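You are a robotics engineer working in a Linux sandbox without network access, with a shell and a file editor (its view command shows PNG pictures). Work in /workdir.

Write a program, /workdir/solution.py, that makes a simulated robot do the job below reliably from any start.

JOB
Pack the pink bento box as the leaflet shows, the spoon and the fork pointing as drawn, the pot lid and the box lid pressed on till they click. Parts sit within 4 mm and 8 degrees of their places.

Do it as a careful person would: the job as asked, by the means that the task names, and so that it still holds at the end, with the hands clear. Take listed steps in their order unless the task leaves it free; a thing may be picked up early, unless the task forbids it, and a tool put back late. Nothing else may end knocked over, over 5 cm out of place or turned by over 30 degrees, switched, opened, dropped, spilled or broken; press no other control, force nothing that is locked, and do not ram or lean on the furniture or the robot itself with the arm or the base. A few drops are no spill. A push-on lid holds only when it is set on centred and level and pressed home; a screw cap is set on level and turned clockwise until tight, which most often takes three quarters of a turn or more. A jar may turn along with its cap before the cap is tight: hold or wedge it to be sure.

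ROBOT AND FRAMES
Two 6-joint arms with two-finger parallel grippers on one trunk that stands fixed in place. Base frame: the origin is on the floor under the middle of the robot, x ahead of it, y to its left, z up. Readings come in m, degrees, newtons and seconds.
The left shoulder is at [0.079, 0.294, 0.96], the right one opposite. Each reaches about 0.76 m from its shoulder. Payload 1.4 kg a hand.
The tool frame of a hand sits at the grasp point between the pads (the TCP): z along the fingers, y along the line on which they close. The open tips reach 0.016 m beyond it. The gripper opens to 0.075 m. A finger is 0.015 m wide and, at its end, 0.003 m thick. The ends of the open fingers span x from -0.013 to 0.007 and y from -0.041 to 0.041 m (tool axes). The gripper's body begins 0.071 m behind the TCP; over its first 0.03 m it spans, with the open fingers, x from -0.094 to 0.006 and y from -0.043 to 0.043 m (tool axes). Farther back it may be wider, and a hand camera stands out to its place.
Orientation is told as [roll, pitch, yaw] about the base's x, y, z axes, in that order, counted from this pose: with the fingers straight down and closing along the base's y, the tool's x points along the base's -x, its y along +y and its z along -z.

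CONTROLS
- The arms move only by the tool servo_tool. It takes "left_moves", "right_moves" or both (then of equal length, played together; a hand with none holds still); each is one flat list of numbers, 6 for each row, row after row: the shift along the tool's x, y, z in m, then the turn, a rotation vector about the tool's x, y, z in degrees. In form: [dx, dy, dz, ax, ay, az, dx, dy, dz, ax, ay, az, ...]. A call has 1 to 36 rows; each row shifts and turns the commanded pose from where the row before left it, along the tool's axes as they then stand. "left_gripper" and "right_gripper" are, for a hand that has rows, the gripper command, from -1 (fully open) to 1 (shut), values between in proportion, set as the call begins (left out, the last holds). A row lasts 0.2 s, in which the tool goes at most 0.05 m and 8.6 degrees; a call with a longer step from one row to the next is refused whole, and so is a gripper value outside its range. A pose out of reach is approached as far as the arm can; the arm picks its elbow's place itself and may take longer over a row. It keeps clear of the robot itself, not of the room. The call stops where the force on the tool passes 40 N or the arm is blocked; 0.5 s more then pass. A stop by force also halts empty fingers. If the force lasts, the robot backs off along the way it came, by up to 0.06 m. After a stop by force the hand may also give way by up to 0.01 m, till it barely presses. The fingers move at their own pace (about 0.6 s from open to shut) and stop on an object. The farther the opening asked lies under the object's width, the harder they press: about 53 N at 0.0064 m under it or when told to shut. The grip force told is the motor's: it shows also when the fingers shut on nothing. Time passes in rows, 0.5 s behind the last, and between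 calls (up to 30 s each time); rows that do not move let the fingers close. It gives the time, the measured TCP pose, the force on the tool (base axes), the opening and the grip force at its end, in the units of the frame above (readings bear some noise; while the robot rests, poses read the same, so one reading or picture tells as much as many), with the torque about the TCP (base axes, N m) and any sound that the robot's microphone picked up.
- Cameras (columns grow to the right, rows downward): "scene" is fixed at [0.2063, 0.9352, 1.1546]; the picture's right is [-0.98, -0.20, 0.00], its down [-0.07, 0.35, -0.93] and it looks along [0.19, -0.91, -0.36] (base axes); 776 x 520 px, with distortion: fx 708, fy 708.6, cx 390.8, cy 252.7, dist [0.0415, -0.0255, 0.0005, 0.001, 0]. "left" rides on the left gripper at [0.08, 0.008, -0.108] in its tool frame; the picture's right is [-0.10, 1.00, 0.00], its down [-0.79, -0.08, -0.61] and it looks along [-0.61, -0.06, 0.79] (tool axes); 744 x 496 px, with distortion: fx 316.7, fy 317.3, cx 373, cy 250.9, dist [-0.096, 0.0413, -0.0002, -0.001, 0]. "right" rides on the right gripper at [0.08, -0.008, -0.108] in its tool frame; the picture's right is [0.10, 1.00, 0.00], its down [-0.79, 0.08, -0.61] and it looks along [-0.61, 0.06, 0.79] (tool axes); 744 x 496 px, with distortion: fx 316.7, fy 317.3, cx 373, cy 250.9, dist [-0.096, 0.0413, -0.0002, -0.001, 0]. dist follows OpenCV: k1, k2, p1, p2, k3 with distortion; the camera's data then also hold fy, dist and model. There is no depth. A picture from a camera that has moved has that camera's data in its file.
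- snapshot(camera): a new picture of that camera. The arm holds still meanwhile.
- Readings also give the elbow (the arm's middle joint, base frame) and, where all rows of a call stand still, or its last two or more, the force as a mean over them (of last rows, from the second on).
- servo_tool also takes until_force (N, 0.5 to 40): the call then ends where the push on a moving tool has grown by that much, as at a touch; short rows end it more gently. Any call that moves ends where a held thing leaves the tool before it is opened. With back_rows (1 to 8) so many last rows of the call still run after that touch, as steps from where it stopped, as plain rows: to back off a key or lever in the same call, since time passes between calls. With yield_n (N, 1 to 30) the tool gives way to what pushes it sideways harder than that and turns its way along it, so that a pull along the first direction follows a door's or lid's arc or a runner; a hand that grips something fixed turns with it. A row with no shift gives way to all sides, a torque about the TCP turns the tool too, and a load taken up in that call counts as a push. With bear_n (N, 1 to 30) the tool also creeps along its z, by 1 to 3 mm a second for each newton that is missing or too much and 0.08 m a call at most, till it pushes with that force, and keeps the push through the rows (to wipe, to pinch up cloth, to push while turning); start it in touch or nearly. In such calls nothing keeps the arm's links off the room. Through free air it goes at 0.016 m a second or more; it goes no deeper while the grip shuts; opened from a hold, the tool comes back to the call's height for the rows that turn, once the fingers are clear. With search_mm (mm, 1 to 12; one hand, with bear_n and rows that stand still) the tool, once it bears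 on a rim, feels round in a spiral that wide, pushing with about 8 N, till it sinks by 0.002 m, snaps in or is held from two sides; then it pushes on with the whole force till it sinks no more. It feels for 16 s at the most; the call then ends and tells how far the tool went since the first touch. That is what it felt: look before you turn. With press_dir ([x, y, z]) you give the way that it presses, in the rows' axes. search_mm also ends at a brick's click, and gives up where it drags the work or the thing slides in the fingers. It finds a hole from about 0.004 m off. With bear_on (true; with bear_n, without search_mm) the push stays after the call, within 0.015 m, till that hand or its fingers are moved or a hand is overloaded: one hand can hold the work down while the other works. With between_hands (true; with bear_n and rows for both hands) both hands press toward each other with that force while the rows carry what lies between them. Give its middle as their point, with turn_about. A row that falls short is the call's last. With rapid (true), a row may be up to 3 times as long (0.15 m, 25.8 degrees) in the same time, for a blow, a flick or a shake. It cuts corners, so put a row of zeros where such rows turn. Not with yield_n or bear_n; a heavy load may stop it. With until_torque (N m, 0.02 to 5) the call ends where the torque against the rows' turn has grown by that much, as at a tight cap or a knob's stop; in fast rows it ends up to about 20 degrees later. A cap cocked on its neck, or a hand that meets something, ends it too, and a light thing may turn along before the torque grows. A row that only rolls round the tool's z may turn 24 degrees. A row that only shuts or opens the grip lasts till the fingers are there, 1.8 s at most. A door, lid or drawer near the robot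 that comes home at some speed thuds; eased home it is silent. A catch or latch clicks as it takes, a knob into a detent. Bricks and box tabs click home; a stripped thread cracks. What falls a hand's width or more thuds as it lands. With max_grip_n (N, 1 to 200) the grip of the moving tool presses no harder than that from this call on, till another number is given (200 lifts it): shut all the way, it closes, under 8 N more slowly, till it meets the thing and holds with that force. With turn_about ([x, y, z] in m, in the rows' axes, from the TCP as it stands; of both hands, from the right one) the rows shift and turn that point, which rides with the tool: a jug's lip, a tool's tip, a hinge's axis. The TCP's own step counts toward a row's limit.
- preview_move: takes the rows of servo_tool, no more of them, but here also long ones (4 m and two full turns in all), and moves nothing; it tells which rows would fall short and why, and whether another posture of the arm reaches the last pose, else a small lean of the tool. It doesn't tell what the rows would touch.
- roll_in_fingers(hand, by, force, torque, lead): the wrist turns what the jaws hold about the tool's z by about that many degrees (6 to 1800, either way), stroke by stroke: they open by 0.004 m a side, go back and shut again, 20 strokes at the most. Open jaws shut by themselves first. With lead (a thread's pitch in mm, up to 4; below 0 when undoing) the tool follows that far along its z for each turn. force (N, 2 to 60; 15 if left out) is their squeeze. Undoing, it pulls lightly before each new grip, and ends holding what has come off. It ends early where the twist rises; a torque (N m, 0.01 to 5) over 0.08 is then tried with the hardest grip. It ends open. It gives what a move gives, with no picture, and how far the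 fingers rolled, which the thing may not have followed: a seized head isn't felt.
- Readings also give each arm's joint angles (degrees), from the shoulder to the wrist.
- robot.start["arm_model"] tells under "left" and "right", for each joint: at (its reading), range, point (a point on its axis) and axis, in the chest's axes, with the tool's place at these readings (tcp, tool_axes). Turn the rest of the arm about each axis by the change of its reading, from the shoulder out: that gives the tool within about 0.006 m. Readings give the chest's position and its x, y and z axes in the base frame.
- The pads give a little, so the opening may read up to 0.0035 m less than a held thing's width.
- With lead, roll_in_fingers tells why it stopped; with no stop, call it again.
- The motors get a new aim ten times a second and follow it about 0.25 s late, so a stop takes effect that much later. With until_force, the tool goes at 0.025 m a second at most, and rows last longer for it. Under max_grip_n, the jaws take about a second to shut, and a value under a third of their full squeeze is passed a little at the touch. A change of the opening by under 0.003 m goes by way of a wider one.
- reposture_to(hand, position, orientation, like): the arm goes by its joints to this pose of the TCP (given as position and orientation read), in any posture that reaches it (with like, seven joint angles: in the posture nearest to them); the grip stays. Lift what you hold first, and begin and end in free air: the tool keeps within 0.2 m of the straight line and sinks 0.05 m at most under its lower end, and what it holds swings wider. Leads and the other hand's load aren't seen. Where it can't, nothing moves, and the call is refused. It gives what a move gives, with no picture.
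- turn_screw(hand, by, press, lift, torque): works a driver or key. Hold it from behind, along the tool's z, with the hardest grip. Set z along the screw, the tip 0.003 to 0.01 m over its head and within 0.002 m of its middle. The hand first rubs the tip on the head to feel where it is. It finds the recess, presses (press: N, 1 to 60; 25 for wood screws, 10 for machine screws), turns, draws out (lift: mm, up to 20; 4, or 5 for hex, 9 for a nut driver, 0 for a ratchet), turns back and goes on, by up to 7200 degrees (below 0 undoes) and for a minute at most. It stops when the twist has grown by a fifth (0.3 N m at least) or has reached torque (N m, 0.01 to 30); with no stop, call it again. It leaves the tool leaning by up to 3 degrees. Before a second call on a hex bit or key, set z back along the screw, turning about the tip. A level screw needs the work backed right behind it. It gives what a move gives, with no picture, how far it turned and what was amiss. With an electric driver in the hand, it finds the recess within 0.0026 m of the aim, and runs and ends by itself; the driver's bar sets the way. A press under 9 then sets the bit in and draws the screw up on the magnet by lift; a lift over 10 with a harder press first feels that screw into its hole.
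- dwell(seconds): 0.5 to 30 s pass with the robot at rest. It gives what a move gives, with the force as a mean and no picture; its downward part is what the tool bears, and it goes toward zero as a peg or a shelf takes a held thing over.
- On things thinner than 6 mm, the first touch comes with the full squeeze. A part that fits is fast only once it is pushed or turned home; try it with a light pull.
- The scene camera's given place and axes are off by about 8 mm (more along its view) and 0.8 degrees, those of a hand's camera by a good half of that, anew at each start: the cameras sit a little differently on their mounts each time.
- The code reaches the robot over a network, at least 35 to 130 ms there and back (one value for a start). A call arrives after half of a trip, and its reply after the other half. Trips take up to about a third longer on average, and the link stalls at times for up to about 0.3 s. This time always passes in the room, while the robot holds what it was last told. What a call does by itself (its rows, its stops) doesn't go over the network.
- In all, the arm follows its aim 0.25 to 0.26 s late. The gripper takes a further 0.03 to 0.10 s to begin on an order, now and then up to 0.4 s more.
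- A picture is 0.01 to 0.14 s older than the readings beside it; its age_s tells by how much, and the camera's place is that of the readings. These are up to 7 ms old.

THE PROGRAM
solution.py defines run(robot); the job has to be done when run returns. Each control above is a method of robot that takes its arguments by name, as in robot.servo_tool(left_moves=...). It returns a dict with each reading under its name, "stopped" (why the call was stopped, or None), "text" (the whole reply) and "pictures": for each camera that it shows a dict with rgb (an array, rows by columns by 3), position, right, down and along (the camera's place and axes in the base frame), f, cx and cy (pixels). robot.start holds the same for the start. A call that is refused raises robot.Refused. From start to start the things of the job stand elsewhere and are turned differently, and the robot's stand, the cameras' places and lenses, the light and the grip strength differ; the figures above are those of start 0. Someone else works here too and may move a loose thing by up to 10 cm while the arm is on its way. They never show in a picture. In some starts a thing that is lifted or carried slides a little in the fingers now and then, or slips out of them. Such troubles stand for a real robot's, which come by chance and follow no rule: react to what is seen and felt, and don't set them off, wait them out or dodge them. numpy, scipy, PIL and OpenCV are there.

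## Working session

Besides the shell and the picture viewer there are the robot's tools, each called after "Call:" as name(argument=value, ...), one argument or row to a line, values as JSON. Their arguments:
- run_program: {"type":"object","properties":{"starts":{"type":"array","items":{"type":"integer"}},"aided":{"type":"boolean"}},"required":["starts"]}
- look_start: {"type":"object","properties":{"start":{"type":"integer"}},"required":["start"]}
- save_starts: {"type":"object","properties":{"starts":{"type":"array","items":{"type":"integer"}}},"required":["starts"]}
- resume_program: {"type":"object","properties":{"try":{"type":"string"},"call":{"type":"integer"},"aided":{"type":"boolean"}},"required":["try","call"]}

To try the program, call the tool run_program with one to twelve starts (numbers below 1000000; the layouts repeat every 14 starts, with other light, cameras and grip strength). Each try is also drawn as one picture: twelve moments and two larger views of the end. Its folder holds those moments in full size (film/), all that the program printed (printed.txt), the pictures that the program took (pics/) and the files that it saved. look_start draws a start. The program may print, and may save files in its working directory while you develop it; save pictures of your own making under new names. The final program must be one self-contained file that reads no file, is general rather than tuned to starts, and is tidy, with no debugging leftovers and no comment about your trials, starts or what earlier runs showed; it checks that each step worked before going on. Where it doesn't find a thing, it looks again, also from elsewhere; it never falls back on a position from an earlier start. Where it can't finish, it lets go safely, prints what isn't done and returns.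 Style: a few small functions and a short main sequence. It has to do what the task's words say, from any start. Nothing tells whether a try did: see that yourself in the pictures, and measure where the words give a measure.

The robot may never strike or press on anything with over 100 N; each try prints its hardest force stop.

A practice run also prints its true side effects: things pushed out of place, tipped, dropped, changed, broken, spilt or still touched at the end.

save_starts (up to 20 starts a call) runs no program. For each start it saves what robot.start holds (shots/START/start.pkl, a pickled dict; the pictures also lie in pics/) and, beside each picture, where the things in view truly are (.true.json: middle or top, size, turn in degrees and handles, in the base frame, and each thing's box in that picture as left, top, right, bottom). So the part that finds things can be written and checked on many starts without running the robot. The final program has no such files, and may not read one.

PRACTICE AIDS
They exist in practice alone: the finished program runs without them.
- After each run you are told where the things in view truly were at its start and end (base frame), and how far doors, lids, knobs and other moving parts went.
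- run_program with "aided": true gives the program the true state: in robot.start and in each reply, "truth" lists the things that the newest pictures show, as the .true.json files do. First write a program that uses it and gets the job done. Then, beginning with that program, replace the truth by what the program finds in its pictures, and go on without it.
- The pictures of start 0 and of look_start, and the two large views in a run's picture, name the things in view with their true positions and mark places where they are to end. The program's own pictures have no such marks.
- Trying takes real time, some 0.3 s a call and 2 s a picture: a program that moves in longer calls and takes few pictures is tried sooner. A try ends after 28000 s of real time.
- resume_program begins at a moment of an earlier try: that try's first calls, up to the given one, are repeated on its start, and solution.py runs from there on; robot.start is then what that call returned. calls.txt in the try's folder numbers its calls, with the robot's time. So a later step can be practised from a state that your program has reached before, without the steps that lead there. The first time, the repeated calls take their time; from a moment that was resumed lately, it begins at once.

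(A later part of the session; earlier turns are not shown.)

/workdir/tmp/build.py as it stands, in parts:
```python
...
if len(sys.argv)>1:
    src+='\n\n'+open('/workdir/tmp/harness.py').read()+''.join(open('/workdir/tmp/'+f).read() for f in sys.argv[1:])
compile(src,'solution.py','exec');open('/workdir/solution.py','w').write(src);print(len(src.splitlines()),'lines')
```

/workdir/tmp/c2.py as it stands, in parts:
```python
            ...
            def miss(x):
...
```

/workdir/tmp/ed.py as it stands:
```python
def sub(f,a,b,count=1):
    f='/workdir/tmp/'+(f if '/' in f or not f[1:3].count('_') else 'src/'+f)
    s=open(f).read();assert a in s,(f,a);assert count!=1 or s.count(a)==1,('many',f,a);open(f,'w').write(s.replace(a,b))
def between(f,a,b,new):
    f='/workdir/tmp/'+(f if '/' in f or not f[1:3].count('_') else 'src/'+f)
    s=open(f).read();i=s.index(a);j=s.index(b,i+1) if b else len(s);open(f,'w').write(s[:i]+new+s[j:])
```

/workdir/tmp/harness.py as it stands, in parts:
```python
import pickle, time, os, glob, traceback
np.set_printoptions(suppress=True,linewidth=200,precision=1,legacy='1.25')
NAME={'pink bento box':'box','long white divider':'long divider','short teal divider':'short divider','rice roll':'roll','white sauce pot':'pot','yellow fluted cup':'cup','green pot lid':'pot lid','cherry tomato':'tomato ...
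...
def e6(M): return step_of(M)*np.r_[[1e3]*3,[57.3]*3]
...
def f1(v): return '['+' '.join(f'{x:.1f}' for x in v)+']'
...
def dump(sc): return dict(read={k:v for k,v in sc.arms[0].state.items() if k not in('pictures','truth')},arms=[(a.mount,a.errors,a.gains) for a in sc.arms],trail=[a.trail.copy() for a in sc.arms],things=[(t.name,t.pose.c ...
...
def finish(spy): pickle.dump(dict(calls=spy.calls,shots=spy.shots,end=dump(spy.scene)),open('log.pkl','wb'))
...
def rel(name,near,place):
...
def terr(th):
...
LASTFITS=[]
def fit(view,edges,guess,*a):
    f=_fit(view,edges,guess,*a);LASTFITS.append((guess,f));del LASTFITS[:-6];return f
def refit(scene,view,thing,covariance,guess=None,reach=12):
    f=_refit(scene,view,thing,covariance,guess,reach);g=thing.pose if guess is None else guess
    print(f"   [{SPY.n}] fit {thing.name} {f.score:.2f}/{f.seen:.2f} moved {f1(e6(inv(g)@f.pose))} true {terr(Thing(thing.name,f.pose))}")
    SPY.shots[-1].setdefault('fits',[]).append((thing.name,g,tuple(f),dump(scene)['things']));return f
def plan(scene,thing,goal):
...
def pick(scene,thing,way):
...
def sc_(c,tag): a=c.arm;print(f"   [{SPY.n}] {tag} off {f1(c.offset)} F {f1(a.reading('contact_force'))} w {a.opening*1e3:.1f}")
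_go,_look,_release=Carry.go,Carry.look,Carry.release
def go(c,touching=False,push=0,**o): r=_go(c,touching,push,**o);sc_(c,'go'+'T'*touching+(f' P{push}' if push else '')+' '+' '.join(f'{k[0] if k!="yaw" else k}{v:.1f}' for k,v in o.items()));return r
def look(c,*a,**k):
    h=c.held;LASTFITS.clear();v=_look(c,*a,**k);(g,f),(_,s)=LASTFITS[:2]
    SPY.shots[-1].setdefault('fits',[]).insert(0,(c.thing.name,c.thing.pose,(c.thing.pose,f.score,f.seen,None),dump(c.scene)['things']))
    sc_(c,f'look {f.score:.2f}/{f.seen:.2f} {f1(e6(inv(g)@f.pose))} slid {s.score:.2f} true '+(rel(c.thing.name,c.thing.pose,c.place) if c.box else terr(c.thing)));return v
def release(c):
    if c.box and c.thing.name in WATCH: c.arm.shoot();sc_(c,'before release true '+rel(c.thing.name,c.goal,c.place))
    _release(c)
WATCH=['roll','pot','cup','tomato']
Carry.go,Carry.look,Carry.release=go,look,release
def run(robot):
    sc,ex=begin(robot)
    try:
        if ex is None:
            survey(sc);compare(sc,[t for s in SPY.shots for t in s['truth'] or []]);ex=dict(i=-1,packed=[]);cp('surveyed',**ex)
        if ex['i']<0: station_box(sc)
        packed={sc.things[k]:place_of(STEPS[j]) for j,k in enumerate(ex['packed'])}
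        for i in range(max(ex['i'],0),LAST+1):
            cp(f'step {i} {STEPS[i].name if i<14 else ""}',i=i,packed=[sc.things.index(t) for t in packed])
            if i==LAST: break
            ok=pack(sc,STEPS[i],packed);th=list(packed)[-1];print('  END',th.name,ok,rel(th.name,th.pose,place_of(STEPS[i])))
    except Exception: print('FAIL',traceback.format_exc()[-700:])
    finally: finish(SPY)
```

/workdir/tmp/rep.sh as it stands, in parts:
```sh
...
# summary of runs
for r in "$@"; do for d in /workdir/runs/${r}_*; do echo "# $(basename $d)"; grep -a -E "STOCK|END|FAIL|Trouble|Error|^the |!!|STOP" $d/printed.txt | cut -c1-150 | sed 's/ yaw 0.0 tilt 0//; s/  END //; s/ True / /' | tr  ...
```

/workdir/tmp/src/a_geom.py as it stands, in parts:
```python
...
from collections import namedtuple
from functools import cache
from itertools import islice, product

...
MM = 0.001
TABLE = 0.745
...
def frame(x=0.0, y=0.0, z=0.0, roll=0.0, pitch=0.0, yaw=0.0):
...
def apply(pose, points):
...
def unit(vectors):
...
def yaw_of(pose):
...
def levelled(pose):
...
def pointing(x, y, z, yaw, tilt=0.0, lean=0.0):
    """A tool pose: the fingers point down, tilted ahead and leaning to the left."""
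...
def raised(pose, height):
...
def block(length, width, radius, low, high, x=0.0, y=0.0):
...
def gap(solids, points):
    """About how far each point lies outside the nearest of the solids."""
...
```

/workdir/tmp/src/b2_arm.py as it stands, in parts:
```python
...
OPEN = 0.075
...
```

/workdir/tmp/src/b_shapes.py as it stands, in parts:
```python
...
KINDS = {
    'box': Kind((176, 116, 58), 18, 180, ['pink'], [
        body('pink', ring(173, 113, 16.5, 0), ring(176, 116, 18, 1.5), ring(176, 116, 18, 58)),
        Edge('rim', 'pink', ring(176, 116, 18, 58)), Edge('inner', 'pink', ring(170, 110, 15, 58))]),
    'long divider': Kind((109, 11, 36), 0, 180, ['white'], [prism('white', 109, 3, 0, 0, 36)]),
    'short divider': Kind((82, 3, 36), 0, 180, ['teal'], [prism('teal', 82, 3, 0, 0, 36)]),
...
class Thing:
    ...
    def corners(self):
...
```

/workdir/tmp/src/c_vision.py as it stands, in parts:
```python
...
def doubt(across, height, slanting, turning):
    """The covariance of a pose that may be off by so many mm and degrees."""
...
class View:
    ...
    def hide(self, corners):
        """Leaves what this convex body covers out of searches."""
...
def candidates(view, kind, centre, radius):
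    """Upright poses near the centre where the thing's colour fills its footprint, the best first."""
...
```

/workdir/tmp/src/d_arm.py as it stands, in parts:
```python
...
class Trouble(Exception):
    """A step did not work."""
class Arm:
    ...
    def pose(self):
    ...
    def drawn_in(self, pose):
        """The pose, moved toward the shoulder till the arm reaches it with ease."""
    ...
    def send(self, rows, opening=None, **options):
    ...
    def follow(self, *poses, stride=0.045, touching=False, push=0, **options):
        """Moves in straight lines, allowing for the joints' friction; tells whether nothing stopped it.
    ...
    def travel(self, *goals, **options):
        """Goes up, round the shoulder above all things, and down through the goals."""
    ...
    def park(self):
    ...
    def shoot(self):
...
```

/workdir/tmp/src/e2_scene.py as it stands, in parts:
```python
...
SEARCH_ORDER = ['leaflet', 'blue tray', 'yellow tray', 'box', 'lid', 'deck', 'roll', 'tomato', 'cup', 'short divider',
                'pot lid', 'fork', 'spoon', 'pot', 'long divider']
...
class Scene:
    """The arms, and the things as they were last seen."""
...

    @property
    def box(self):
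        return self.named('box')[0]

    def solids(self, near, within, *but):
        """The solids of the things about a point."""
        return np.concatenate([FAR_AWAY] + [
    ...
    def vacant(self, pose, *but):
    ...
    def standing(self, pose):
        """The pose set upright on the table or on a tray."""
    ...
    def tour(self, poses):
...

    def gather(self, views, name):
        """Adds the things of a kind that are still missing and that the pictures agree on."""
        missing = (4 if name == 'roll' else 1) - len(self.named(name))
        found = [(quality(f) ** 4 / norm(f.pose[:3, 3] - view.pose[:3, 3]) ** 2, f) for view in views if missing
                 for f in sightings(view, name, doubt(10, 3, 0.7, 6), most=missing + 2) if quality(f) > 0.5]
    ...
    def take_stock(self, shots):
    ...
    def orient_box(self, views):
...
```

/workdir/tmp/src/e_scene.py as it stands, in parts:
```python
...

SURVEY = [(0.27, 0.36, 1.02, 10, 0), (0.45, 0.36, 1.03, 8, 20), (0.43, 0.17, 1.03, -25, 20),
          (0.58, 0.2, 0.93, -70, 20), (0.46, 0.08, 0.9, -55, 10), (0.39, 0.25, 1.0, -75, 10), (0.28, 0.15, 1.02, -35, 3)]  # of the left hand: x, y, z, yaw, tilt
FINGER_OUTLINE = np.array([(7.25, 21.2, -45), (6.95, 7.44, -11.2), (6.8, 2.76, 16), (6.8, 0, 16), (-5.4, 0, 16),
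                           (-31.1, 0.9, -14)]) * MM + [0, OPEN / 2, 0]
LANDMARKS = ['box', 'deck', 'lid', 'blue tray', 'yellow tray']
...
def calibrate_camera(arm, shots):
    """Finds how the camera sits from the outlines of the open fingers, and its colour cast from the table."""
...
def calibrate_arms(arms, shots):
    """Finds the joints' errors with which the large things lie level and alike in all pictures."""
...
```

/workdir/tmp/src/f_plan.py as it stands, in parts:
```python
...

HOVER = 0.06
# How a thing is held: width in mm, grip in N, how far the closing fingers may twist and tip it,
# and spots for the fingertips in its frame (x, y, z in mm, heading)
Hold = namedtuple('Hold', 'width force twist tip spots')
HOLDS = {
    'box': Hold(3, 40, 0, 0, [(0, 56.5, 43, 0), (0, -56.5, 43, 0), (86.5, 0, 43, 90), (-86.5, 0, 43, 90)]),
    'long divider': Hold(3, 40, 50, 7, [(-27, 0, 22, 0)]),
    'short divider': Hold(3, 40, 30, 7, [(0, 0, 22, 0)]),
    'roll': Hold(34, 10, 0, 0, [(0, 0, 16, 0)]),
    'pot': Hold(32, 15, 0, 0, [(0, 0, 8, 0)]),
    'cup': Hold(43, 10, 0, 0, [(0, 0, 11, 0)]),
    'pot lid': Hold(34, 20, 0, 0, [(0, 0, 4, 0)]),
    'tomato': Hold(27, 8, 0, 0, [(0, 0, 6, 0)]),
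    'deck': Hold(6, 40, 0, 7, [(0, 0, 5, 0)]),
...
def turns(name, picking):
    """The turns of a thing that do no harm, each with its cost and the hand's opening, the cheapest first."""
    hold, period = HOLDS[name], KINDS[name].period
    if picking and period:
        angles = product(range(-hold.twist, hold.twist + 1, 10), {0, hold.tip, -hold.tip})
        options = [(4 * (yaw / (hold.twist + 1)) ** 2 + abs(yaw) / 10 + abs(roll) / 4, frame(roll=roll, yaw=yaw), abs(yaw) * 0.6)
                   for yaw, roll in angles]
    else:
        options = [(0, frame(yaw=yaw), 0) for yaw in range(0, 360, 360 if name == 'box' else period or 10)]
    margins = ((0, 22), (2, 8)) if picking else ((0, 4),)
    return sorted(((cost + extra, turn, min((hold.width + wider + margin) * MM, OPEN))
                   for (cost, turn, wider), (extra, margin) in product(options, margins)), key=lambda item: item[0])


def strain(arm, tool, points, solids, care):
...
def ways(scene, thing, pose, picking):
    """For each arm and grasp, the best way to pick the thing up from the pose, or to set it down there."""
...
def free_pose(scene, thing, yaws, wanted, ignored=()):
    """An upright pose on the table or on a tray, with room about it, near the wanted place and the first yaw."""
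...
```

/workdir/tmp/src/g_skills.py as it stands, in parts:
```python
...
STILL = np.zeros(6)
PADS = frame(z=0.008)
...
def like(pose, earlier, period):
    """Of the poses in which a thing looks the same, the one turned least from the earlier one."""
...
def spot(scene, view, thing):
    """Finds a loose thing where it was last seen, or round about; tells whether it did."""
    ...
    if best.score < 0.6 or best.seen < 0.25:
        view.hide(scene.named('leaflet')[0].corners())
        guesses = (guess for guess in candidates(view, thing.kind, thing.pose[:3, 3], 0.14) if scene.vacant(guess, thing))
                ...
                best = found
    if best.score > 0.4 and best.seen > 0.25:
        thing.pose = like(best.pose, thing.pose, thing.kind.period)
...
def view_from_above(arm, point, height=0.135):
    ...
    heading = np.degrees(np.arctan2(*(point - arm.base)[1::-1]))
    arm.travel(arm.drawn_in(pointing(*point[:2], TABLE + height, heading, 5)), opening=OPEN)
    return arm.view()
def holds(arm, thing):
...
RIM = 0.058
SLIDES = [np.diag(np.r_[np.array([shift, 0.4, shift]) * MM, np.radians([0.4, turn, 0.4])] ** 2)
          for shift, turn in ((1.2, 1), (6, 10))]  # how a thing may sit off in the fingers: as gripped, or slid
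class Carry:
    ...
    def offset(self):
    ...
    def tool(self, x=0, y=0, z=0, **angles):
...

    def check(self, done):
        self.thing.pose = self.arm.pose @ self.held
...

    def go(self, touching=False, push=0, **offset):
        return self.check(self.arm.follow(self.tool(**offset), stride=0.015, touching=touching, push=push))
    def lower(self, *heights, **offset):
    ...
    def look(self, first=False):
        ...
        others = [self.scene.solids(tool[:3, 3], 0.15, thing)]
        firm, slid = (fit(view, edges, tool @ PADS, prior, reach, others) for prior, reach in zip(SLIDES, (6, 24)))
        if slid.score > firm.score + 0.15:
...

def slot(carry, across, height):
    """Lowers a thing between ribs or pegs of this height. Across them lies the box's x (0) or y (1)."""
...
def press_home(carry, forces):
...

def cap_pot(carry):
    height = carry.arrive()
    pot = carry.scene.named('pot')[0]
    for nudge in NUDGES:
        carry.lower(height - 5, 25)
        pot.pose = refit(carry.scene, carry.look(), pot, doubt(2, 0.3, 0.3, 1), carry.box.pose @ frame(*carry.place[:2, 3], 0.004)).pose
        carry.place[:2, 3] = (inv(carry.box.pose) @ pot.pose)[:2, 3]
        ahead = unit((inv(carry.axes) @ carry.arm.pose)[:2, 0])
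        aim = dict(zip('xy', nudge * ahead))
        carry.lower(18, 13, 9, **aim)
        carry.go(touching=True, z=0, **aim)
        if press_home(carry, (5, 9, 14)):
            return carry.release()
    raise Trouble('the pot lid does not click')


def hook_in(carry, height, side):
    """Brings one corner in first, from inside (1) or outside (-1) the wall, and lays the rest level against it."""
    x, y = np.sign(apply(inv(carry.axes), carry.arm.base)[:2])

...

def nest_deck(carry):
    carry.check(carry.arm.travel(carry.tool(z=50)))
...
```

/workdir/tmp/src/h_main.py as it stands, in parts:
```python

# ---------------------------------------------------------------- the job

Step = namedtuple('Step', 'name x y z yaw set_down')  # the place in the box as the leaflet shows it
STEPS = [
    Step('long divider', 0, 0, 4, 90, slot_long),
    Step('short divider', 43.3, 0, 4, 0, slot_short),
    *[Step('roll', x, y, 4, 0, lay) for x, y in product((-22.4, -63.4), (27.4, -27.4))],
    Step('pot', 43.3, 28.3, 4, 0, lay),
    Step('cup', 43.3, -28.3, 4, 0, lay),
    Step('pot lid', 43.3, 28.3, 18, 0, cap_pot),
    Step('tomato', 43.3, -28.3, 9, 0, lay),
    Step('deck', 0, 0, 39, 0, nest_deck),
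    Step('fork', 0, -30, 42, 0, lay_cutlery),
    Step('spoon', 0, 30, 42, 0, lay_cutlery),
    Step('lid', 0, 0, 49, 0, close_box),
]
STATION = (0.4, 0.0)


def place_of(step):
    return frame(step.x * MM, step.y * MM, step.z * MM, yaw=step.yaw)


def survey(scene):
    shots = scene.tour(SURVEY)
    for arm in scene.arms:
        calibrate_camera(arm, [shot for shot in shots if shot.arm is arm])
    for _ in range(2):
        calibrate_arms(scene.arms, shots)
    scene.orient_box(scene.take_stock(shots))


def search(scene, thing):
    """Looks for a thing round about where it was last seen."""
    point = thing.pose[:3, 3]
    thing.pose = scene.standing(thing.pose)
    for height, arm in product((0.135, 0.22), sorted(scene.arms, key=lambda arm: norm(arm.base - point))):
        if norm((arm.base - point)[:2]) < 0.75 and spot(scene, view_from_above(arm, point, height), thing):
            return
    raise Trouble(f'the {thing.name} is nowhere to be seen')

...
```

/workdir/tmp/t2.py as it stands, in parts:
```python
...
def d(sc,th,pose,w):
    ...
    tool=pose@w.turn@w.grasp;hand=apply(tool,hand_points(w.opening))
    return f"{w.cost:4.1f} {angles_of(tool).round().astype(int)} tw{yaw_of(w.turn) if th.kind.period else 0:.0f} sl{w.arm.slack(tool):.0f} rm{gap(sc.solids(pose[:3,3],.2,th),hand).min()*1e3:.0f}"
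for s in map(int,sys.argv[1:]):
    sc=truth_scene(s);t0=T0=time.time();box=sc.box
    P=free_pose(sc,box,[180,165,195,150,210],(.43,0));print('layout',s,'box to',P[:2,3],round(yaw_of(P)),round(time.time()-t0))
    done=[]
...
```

```bash
cd /workdir/tmp; ls /workdir/runs/019_start19 | head -30 | tr '\n' ' '; cp -r src src_old2; cat > e1.py <<'E'
from ed import *
# planner
sub('f_plan.py',"'roll': Hold(34, 10, 0, 0, [(0, 0, 16, 0)]),","'roll': Hold(34, 10, 0, 6, [(0, 0, 17, 0)]),")
sub('f_plan.py',"'cup': Hold(43, 10,","'cup': Hold(43.5, 10,")
sub('f_plan.py',"'tomato': Hold(27, 8, 0, 0, [(0, 0, 6, 0)]),","'tomato': Hold(27, 8, 0, 0, [(0, 0, 7, 0)]),")
sub('f_plan.py',"HOVER = 0.06\n","HOVER = 0.06\nLET_GO = 6  # mm by which the fingers open to let go\n")
between('f_plan.py',"    hold, period = HOLDS[name], KINDS[name].period\n","    return sorted(((cost","""    hold, period = HOLDS[name], KINDS[name].period
    tips = {0, hold.tip, -hold.tip}
    if not period:
        options = [(abs(roll) / 6, frame(z=hold.width * MM / 2 * np.radians(abs(roll)), roll=roll, yaw=yaw), 0)
                   for yaw, roll in product(range(0, 360, 10), tips)]
    elif picking:
        options = [(4 * (yaw / (hold.twist + 1)) ** 2 + abs(yaw) / 10 + abs(roll) / 4, frame(roll=roll, yaw=yaw), abs(yaw) * 0.6)
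                   for yaw, roll in product(range(-hold.twist, hold.twist + 1, 10), tips)]
    else:
        options = [(0, frame(yaw=yaw), 0) for yaw in range(0, 360, 360 if name == 'box' else period)]
    margins = ((0, 22), (2, 8)) if picking else ((0, LET_GO),)
""")
# skills
between('g_skills.py',"        view.hide(scene.named('leaflet')[0].corners())","    if best.score > 0.4","""        for leaflet in scene.named('leaflet'):
            view.hide(leaflet.corners())
        guesses = (guess for guess in candidates(view, thing.kind, thing.pose[:3, 3], 0.14) if scene.vacant(guess, thing))
        for found in [refit(scene, view, thing, loosely, guess) for guess in islice(guesses, 3)]:
            if (found.seen > 0.4 and abs(found.pose - thing.pose)[2, 3] < 6 * MM
                    and found.score > max(best.score * (best.seen > 0.25) + 0.1, 0.6)):
                best = found
""")
sub('g_skills.py',"arm.travel(arm.drawn_in(pointing(*point[:2], TABLE + height, heading, 5)), opening=OPEN)","arm.travel(arm.drawn_in(frame(*point[:2], TABLE + height, yaw=heading) @ pointing(-0.04, 0, 0, 0, 5)), opening=OPEN)")
between('g_skills.py',"SLIDES = [","    @property\n    def goal","""# How a thing may sit off in the fingers, and how many pixels that makes: as gripped, shifted, or turned
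SLIDES = [(np.diag(np.r_[np.array([shift, 0.4, shift]) * MM, np.radians([0.4, turn, 0.4])] ** 2), reach)
          for shift, turn, reach in ((1.2, 1, 6), (5, 1, 24), (5, 10, 24))]


class Carry:
    \"\"\"A thing on its way to a place, which is given in the frame of the box or else of the base.

    Offsets from the place are in mm and degrees, along and about the axes of that frame.
    \"\"\"

    def __init__(self, scene, thing, way, place, box=None):
        self.scene, self.thing, self.way, self.arm, self.place, self.box = scene, thing, way, way.arm, place, box
        self.gripped = self.held = None

""")
between('g_skills.py',"    def check(self, done):","    def go(self","""    def take(self):
        self.gripped = self.held = pick(self.scene, self.thing, self.way)

    def check(self, done):
        self.thing.pose = self.arm.pose @ self.held
        if not holds(self.arm, self.thing):
            raise Trouble(f'the {self.thing.name} slipped out')
        return done

    def lift(self):
        for height in (0.015, HOVER - 0.015):
            self.check(self.arm.follow(raised(self.arm.pose, height), stride=0.015))

""")
between('g_skills.py',"        firm, slid = (fit(","def slot(carry","""        best = firm = None
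        for prior, reach in SLIDES:
            found = fit(view, edges, tool @ PADS, prior, reach, others)
            firm = firm or found
            if not best or found.score > max(best.score + 0.12, 0.45):
                best = found
        if best.score > 0.4:
            self.held = inv(tool) @ best.pose @ in_pads
        if best is not firm:
            self.gripped = self.held
        thing.pose = tool @ self.held
        if self.box and first and not spot(self.scene, view, self.box):
            raise Trouble('the box is not where it was')
        if self.box and not first:
            found = refit(self.scene, view, self.box, doubt(2, 1.5, 0.5, 1))
            self.box.pose = found.pose if found.score > 0.4 and found.seen > 0.15 else self.box.pose
        return view

    def arrive(self, **offset):
        self.lift()
        offset.setdefault('z', (RIM - self.place[2, 3]) / MM + 15 if self.box else 30)
        self.check(self.arm.travel(self.tool(**offset)))
        self.look(first=True)
        return offset['z']

    def release(self):
        self.arm.follow(self.arm.pose, touching=True)
        self.thing.pose, self.held = levelled(self.goal), None
        self.arm.send([STILL] * 2, (HOLDS[self.thing.name].width + LET_GO) * MM)
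        self.arm.follow(self.arm.pose @ frame(z=-0.02), stride=0.01)
        self.arm.follow(raised(self.arm.pose, HOVER - 0.015))

    def give_up(self):
        \"\"\"Frees the hand; what it still holds is set down where there is room.\"\"\"
        if self.held is not None and holds(self.arm, self.thing):
            near = self.thing.pose[:3, 3] + 0.12 * unit(self.arm.base - self.thing.pose[:3, 3])
            self.box, self.place = None, free_pose(self.scene, self.thing, [yaw_of(self.thing.pose)], near[:2])
            with suppress(Trouble):
                return lay(self)
        self.arm.follow(raised(self.arm.pose, HOVER))


# ---------------------------------------------------------------- setting down

NUDGES = (0, 0, 1.5, -1.5, 0, 3, -3, 0)


def settle(carry, height=2):
    \"\"\"Lets go once the thing is right over its place.\"\"\"
    for leeway in (1, 1.2, 1.5, 2, 2):
        carry.go(touching=True, z=height)
        if norm(carry.offset[:2]) < leeway and carry.offset[2] < height + 1.5:
            break
    carry.release()


def lay(carry, last=2):
    height = carry.arrive()
    carry.lower(*np.linspace(height - 5, 25, 3))
    carry.look()
    carry.lower(*np.linspace(25, last, 5)[1:-1])
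    settle(carry, last)


def lay_in_cup(carry):
    \"\"\"The fingers stay above the cup, for they would jam in it.\"\"\"
    carry.place[:2, 3] = (inv(carry.box.pose) @ carry.scene.named('cup')[0].pose)[:2, 3]
    lay(carry, 12)


""")
between('g_skills.py',"def cap_pot(carry):","def hook_in","""def cap_pot(carry):
    height = carry.arrive()
    pot, place = carry.scene.named('pot')[0], carry.place.copy()
    for nudge in NUDGES:
        carry.lower(height - 5, 25)
        view = carry.look()
        pot.pose = refit(carry.scene, view, pot, doubt(2, 0.3, 0.3, 1), carry.box.pose @ frame(*carry.place[:2, 3], 0.004)).pose
        carry.place[:2, 3] = (inv(carry.box.pose) @ pot.pose)[:2, 3]
        ahead = unit((inv(carry.axes) @ carry.arm.pose)[:2, 0])
        aim = dict(zip('xy', nudge * ahead))
        carry.lower(18, 13, 9, **aim)
        carry.go(touching=True, z=0, **aim)
        if press_home(carry, (5, 9, 14)):
            carry.place = place
            return settle(carry, carry.offset[2] + 2)
    raise Trouble('the pot lid does not click')


""")
between('g_skills.py',"def nest_deck(carry):",None,"""def arrive_beside(carry, height):
    \"\"\"A wide thing hides the box from above, so the box is looked at from beside it.\"\"\"
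    carry.arrive(y=125 * np.sign(apply(inv(carry.axes), carry.arm.base)[1]), z=height)


def nest_deck(carry):
    for _ in range(3):
        arrive_beside(carry, 50)
        carry.go(z=50)
        carry.look()
        hook_in(carry, 19, 1)
        carry.go(touching=True, z=-2, **dict(zip('xy', carry.offset)))
        if carry.offset[2] < 4:
            return carry.release()
    raise Trouble('the deck does not go in')


def close_box(carry):
    for _ in range(3):
        arrive_beside(carry, 40)
        carry.go(z=40)
        carry.look()
        hook_in(carry, 9, -1)
        if press_home(carry, (5, 12, 20, 28)):
            return carry.release()
    raise Trouble('the lid does not click')
""")
sub('a_geom.py',"from functools import cache\n","from contextlib import suppress\nfrom functools import cache\n")
sub('e_scene.py',"(0.28, 0.15, 1.02, -35, 3)]  # of the left hand: x, y, z, yaw, tilt","(0.28, 0.15, 1.02, -35, 3)]\nSECOND_SURVEY = [(0.33, 0.48, 0.95, 15, 10), (0.52, 0.48, 0.93, -10, 20), (0.54, 0.3, 0.92, 10, 20), (0.36, 0.25, 0.93, 0, 5),\n                 (0.53, 0.12, 0.92, -10, 20), (0.26, 0.1, 0.93, -20, 0)]")
sub('e_scene.py',"SURVEY = [(0.27","# Where the left hand looks from (x, y, z, yaw, tilt); the right hand mirrors it\nSURVEY = [(0.27")
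between('e2_scene.py',"    def gather(self","        found = [(quality","""    def missing(self, name):
        return (4 if name == 'roll' else 1) - len(self.named(name))

    def gather(self, views, name):
        \"\"\"Adds the things of a kind that are still missing and that the pictures agree on.\"\"\"
        missing = self.missing(name)
""")
open('src/h_main.py','w').write('''

# ---------------------------------------------------------------- the job

Step = namedtuple('Step', 'name x y z yaw set_down')  # the place in the box as the leaflet shows it
STEPS = [
    Step('long divider', 0, 0, 4, 90, slot_long),
    Step('short divider', 43.3, 0, 4, 0, slot_short),
    *[Step('roll', x, y, 4, 0, lay) for x, y in product((-22.4, -63.4), (27.4, -27.4))],
    Step('pot', 43.3, 28.3, 4, 0, lay),
    Step('cup', 43.3, -28.3, 4, 0, lay),
    Step('pot lid', 43.3, 28.3, 18, 0, cap_pot),
    Step('tomato', 43.3, -28.3, 7, 0, lay_in_cup),
    Step('deck', 0, 0, 39, 0, nest_deck),
    Step('fork', 0, -30, 42, 0, lay_cutlery),
    Step('spoon', 0, 30, 42, 0, lay_cutlery),
    Step('lid', 0, 0, 49, 0, close_box),
]
STATION = (0.4, 0.0)
LOOSE = ('roll', 'pot', 'cup', 'pot lid', 'tomato', 'fork', 'spoon')  # nothing guides these to their places


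def place_of(step):
    return frame(step.x * MM, step.y * MM, step.z * MM, yaw=step.yaw)


def survey(scene):
    shots = scene.tour(SURVEY)
    for arm in scene.arms:
        calibrate_camera(arm, [shot for shot in shots if shot.arm is arm])
    calibrate_arms(scene.arms, shots)
    views = scene.take_stock(shots)
    if any(map(scene.missing, SEARCH_ORDER)):
        views += scene.take_stock(scene.tour(SECOND_SURVEY))
    if any(map(scene.missing, HOLDS)):
        raise Trouble('not found: ' + ', '.join(filter(scene.missing, HOLDS)))
    scene.orient_box(views)


def search(scene, thing):
    """Looks for a thing round about where it was last seen, then all over the table."""
    point = thing.pose[:3, 3]
    thing.pose = scene.standing(thing.pose)
    for height, arm in product((0.135, 0.22), sorted(scene.arms, key=lambda arm: norm(arm.base - point))):
        if norm((arm.base - point)[:2]) < 0.75 and spot(scene, view_from_above(arm, point, height), thing):
            return
    scene.things.remove(thing)
    scene.take_stock(scene.tour(SECOND_SURVEY + SURVEY[:3]))
    if scene.missing(thing.name):
        raise Trouble(f'the {thing.name} is nowhere to be seen')
    found = scene.named(thing.name)[-1]
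    thing.pose = like(found.pose, thing.pose, thing.kind.period)
    scene.things[scene.things.index(found)] = thing


def bring(scene, thing, place, set_down, box=None):
    """Brings a thing to a place, by way of a stop where one grip will not do for both."""
    for _ in range(7):
        move, stop = plan(scene, thing, box.pose @ place if box else place)
        if move.cost == np.inf:
            raise Trouble(f'the {thing.name} is out of reach')
        direct = stop is None
        carry = Carry(scene, thing, move.pick, (place if direct else stop) @ move.place.turn, box if direct else None)
        try:
            carry.take()
            if direct:
                return set_down(carry)
            lay(carry)
        except Trouble as trouble:
            print(f'Trying again: {trouble}.')
            carry.give_up()
            if carry.gripped is not None and box:
                search(scene, box)
            search(scene, thing)
    raise Trouble(f'the {thing.name} could not be brought to its place')


def station_box(scene):
    """Sets the box lengthwise before the robot, where both arms are steady; small things there go aside."""
    box = scene.box
    small = [thing for thing in scene.things if thing.name in LOOSE]
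    station = Thing('box', free_pose(scene, box, [180, 165, 195], STATION, small))
    for thing in small:
        if gap(np.array([block(176, 116, 18, -9, 58)]) @ inv(station.pose), thing.corners()).min() < 0.02:
            scene.things.append(station)
            aside = free_pose(scene, thing, [yaw_of(thing.pose)], (0.42, -0.25 if thing.kind.period else 0.25))
            scene.things.remove(station)
            bring(scene, thing, aside, lay)
    bring(scene, box, station.pose, lay)


def inspect(scene, arm, packed):
    """Looks into the box. Gives, for each packed thing that is seen about at its place, by how much it misses it."""
    box = scene.box
    view = view_from_above(arm, box.pose[:3, 3])
    if not any(thing.name == 'lid' for thing in packed) and not spot(scene, view, box):
        return {}
    for thing, place in packed.items():
        thing.pose = box.pose @ place
    misses = {}
    for thing, place in packed.items():
        guess = box.pose @ place
        found = refit(scene, view, thing, doubt(4 if thing.name in LOOSE + ('lid',) else 1, 0.2, 0.2, 2), guess)
        if found.score > 0.4 and found.seen > 0.4:
            thing.pose = like(found.pose, guess, thing.kind.period)
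            misses[thing] = (thing.pose - guess)[:2, 3]
    return misses


def shift(scene, thing, miss):
    """Makes up for a small miss without lifting the thing out."""
    way = min(ways(scene, thing, thing.pose, True), key=cost_of)
    carry = Carry(scene, thing, way, np.eye(4))
    try:
        carry.take()
        carry.place = way.arm.pose @ carry.held
        carry.place[:2, 3] = thing.pose[:2, 3] - miss
        settle(carry)
    except Trouble as trouble:
        print(f'Trying again: {trouble}.')
        carry.give_up()


def straighten(scene, packed, misses):
    """Shifts the loose things till they all sit well at their places. The pot goes by its lid, the tomato by its cup."""
    named = {thing.name: thing for thing in packed}
    for tolerance in (2.5, 2.5, 2.8, 3.2, 3.5):
        tomato = misses.pop(named.get('tomato'), None)
        if tomato is not None and named['cup'] in misses and norm(tomato) > 3.3 * MM:
            misses[named['cup']] = tomato * (1 + 1 * MM / norm(tomato)) / 2 + misses[named['cup']] / 2
        loose = [thing for thing in misses if thing.name in LOOSE and not (thing.name == 'pot' and 'pot lid' in named)]
        newest = list(packed)[-1].name
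        off = [thing for thing in loose if norm(misses[thing]) > (tolerance if thing.name == newest else 3.3) * MM]
        if not off:
            return
        shift(scene, off[0], misses[off[0]])
        misses = inspect(scene, scene.busy, packed)


def pack(scene, step, packed):
    box, place = scene.box, place_of(step)
    thing = min((thing for thing in scene.named(step.name) if thing not in packed),
                key=lambda thing: norm((thing.pose - box.pose)[:3, 3]))
    for _ in range(3):
        bring(scene, thing, place, step.set_down, box)
        for arm in (scene.busy, scene.busy.other):
            misses = inspect(scene, arm, packed | {thing: place})
            if thing in misses:
                packed[thing] = place
                return straighten(scene, packed, misses)
        search(scene, thing)
    raise Trouble(f'the {thing.name} does not stay in its place')


def run(robot):
    scene, packed = Scene(robot), {}
    try:
        survey(scene)
        station_box(scene)
        for step in STEPS:
            pack(scene, step, packed)
        print('The box is packed and closed.')
    except (Trouble, robot.Refused) as trouble:
        print(f'Stopped: {trouble}. Not packed:', ', '.join(step.name for step in STEPS[len(packed):]))
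    for arm in scene.arms:
        arm.park()
''')
sub('e2_scene.py',"    def solids(self, near","""    @property
    def busy(self):
        \"\"\"The arm that worked last, for the other one is parked higher.\"\"\"
        return min(self.arms, key=lambda arm: arm.pose[2, 3])

    def solids(self, near""")
between('harness.py',"def look(c","def run(robot)","""def look(c,*a,**k):
    h=c.held;LASTFITS.clear()
    try: return _look(c,*a,**k)
    finally:
        (g,f),(_,s),(_,s2)=LASTFITS[:3]
        SPY.shots[-1].setdefault('fits',[]).insert(0,(c.thing.name,c.thing.pose,(c.thing.pose,f.score,f.seen,None),dump(c.scene)['things']));SPY.shots[-1]['carry']=dict(name=c.thing.name,guess=g,held0=h,held=c.held,gripped=c.gripped,place=c.place.copy(),box=c.box and c.box.pose,offset=c.offset)
        sc_(c,f'look {f.score:.2f},{s.score:.2f},{s2.score:.2f}/{f.seen:.2f} {f1(e6(c.held@inv(h)))}{" SLID" if c.held is c.gripped and c.held is not h else ""} true '+(rel(c.thing.name,c.thing.pose,c.place) if c.box else terr(c.thing)))
def release(c):
    if c.box and c.thing.name in WATCH: c.arm.shoot();sc_(c,'before release true '+rel(c.thing.name,c.goal,c.place))
    _release(c)
WATCH=['roll','pot','cup','tomato']
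Carry.go,Carry.look,Carry.release=go,look,release
_inspect,_shift=inspect,shift
def inspect(sc,arm,packed):
    global QUIET
    QUIET=True;m=_inspect(sc,arm,packed);QUIET=False;F={id(x[4]):x for x in SPY.shots[-1].get('fits',[])};SPY.shots[-1]['packed']=[(sc.things.index(t),p) for t,p in packed.items()]
    out=[]
    for t,p in packed.items():
        if id(t) in F and (t is list(packed)[-1] or t.name in LOOSE and F[id(t)][2][2]>.4):
            out.append(f"{t.name} {F[id(t)][2][1]:.2f}/{F[id(t)][2][2]:.2f} {f1(m[t]@sc.box.pose[:2,:2]*1e3) if t in m else '-'}={rel(t.name,sc.box.pose@p,p).split(' yaw')[0]}")
    SPY.shots[-1]['fits']=[x[:4] for x in SPY.shots[-1].get('fits',[])]
    print(f'   [{SPY.n}] INSPECT {arm.name[0]}','; '.join(out));return m
def shift(sc,th,miss): print('  SHIFT',th.name,f1(miss@sc.box.pose[:2,:2]*1e3));_shift(sc,th,miss)
QUIET=False
""")
sub('harness.py',"""    print(f"   [{SPY.n}] fit {thing.name}""","""    if not QUIET or thing.name=='box': print(f"   [{SPY.n}] fit {thing.name}""")
sub('harness.py',"append((thing.name,g,tuple(f),dump(scene)['things']));return f","append((thing.name,g,tuple(f),dump(scene)['things'])+((thing,) if QUIET else ()));return f")
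sub('harness.py',"del LASTFITS[:-6];","")
sub('harness.py',"ok=pack(sc,STEPS[i],packed);th=list(packed)[-1];print('  END',th.name,ok,rel(th.name,th.pose,place_of(STEPS[i])))","pack(sc,STEPS[i],packed);th=list(packed)[-1];print('  END',th.name,rel(th.name,th.pose,place_of(STEPS[i])))\n            if i==9: print('  ALL',' '.join(rel(t.name,sc.box.pose@p,p).split(' yaw')[0] for t,p in packed.items()))")
sub('harness.py',"    finally: finish(SPY)","    finally:\n        for a in sc.arms: a.park()\n        finish(SPY)")
# keep the tool's reply short: the log goes to a file
sub('harness.py',"import pickle, time, os, glob, traceback\n","import pickle, time, os, glob, traceback, builtins\ndef print(*a,**k):\n    with open('log.txt','a') as f: builtins.print(*a,file=f)\n")
sub('rep.sh','printed.txt','log.txt',2)
sub('rep.sh','STOCK|END|FAIL|Trouble|Error|^the |!!|STOP','STOCK|END|ALL|FAIL|Trouble|Error|^Trying|SHIFT|SLID|STOP|!! [^h]')
E
python e1.py && python build.py x5.py; export OMP_NUM_THREADS=1 OPENBLAS_NUM_THREADS=1; sed -i 's/sl{w.arm.slack(tool):.0f}/sl{w.arm.posture(tool).slack:.0f} b{w.arm.posture(tool).bend:.0f}/; s/\[180,165,195,150,210\],(.43,0))/[180,165,195],STATION,[t for t in sc.things if t.name in LOOSE])/' t2.py; time python t2.py 2
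```

```text
calls.txt cp_145.pkl cp_194.pkl cp_222.pkl cp_250.pkl cp_287.pkl cp_31.pkl cp_315.pkl cp_343.pkl cp_397.pkl cp_425.pkl cp_462.pkl cp_516.pkl cp_556.pkl cp_585.pkl cp_613.pkl cp_96.pkl film film.png log.pkl pics printed.txt solution.py 1517 lines
layout 2 box to [ 0.42 -0.05] 180 0
  long divider l |  1.0 [-6 35  0] tw0 sl27 b43 rm22 |  3.5 [-90  35   0] tw0 sl58 b80 rm1 |  1s
  tomato l |  0.5 [-19  15   0] tw0 sl27 b43 rm20 |  5.8 [-90  15   0] tw0 sl48 b71 rm-0 |  7s
  total 73
real	1m14.868s
user	0m57.043s
sys	0m0.375s
```

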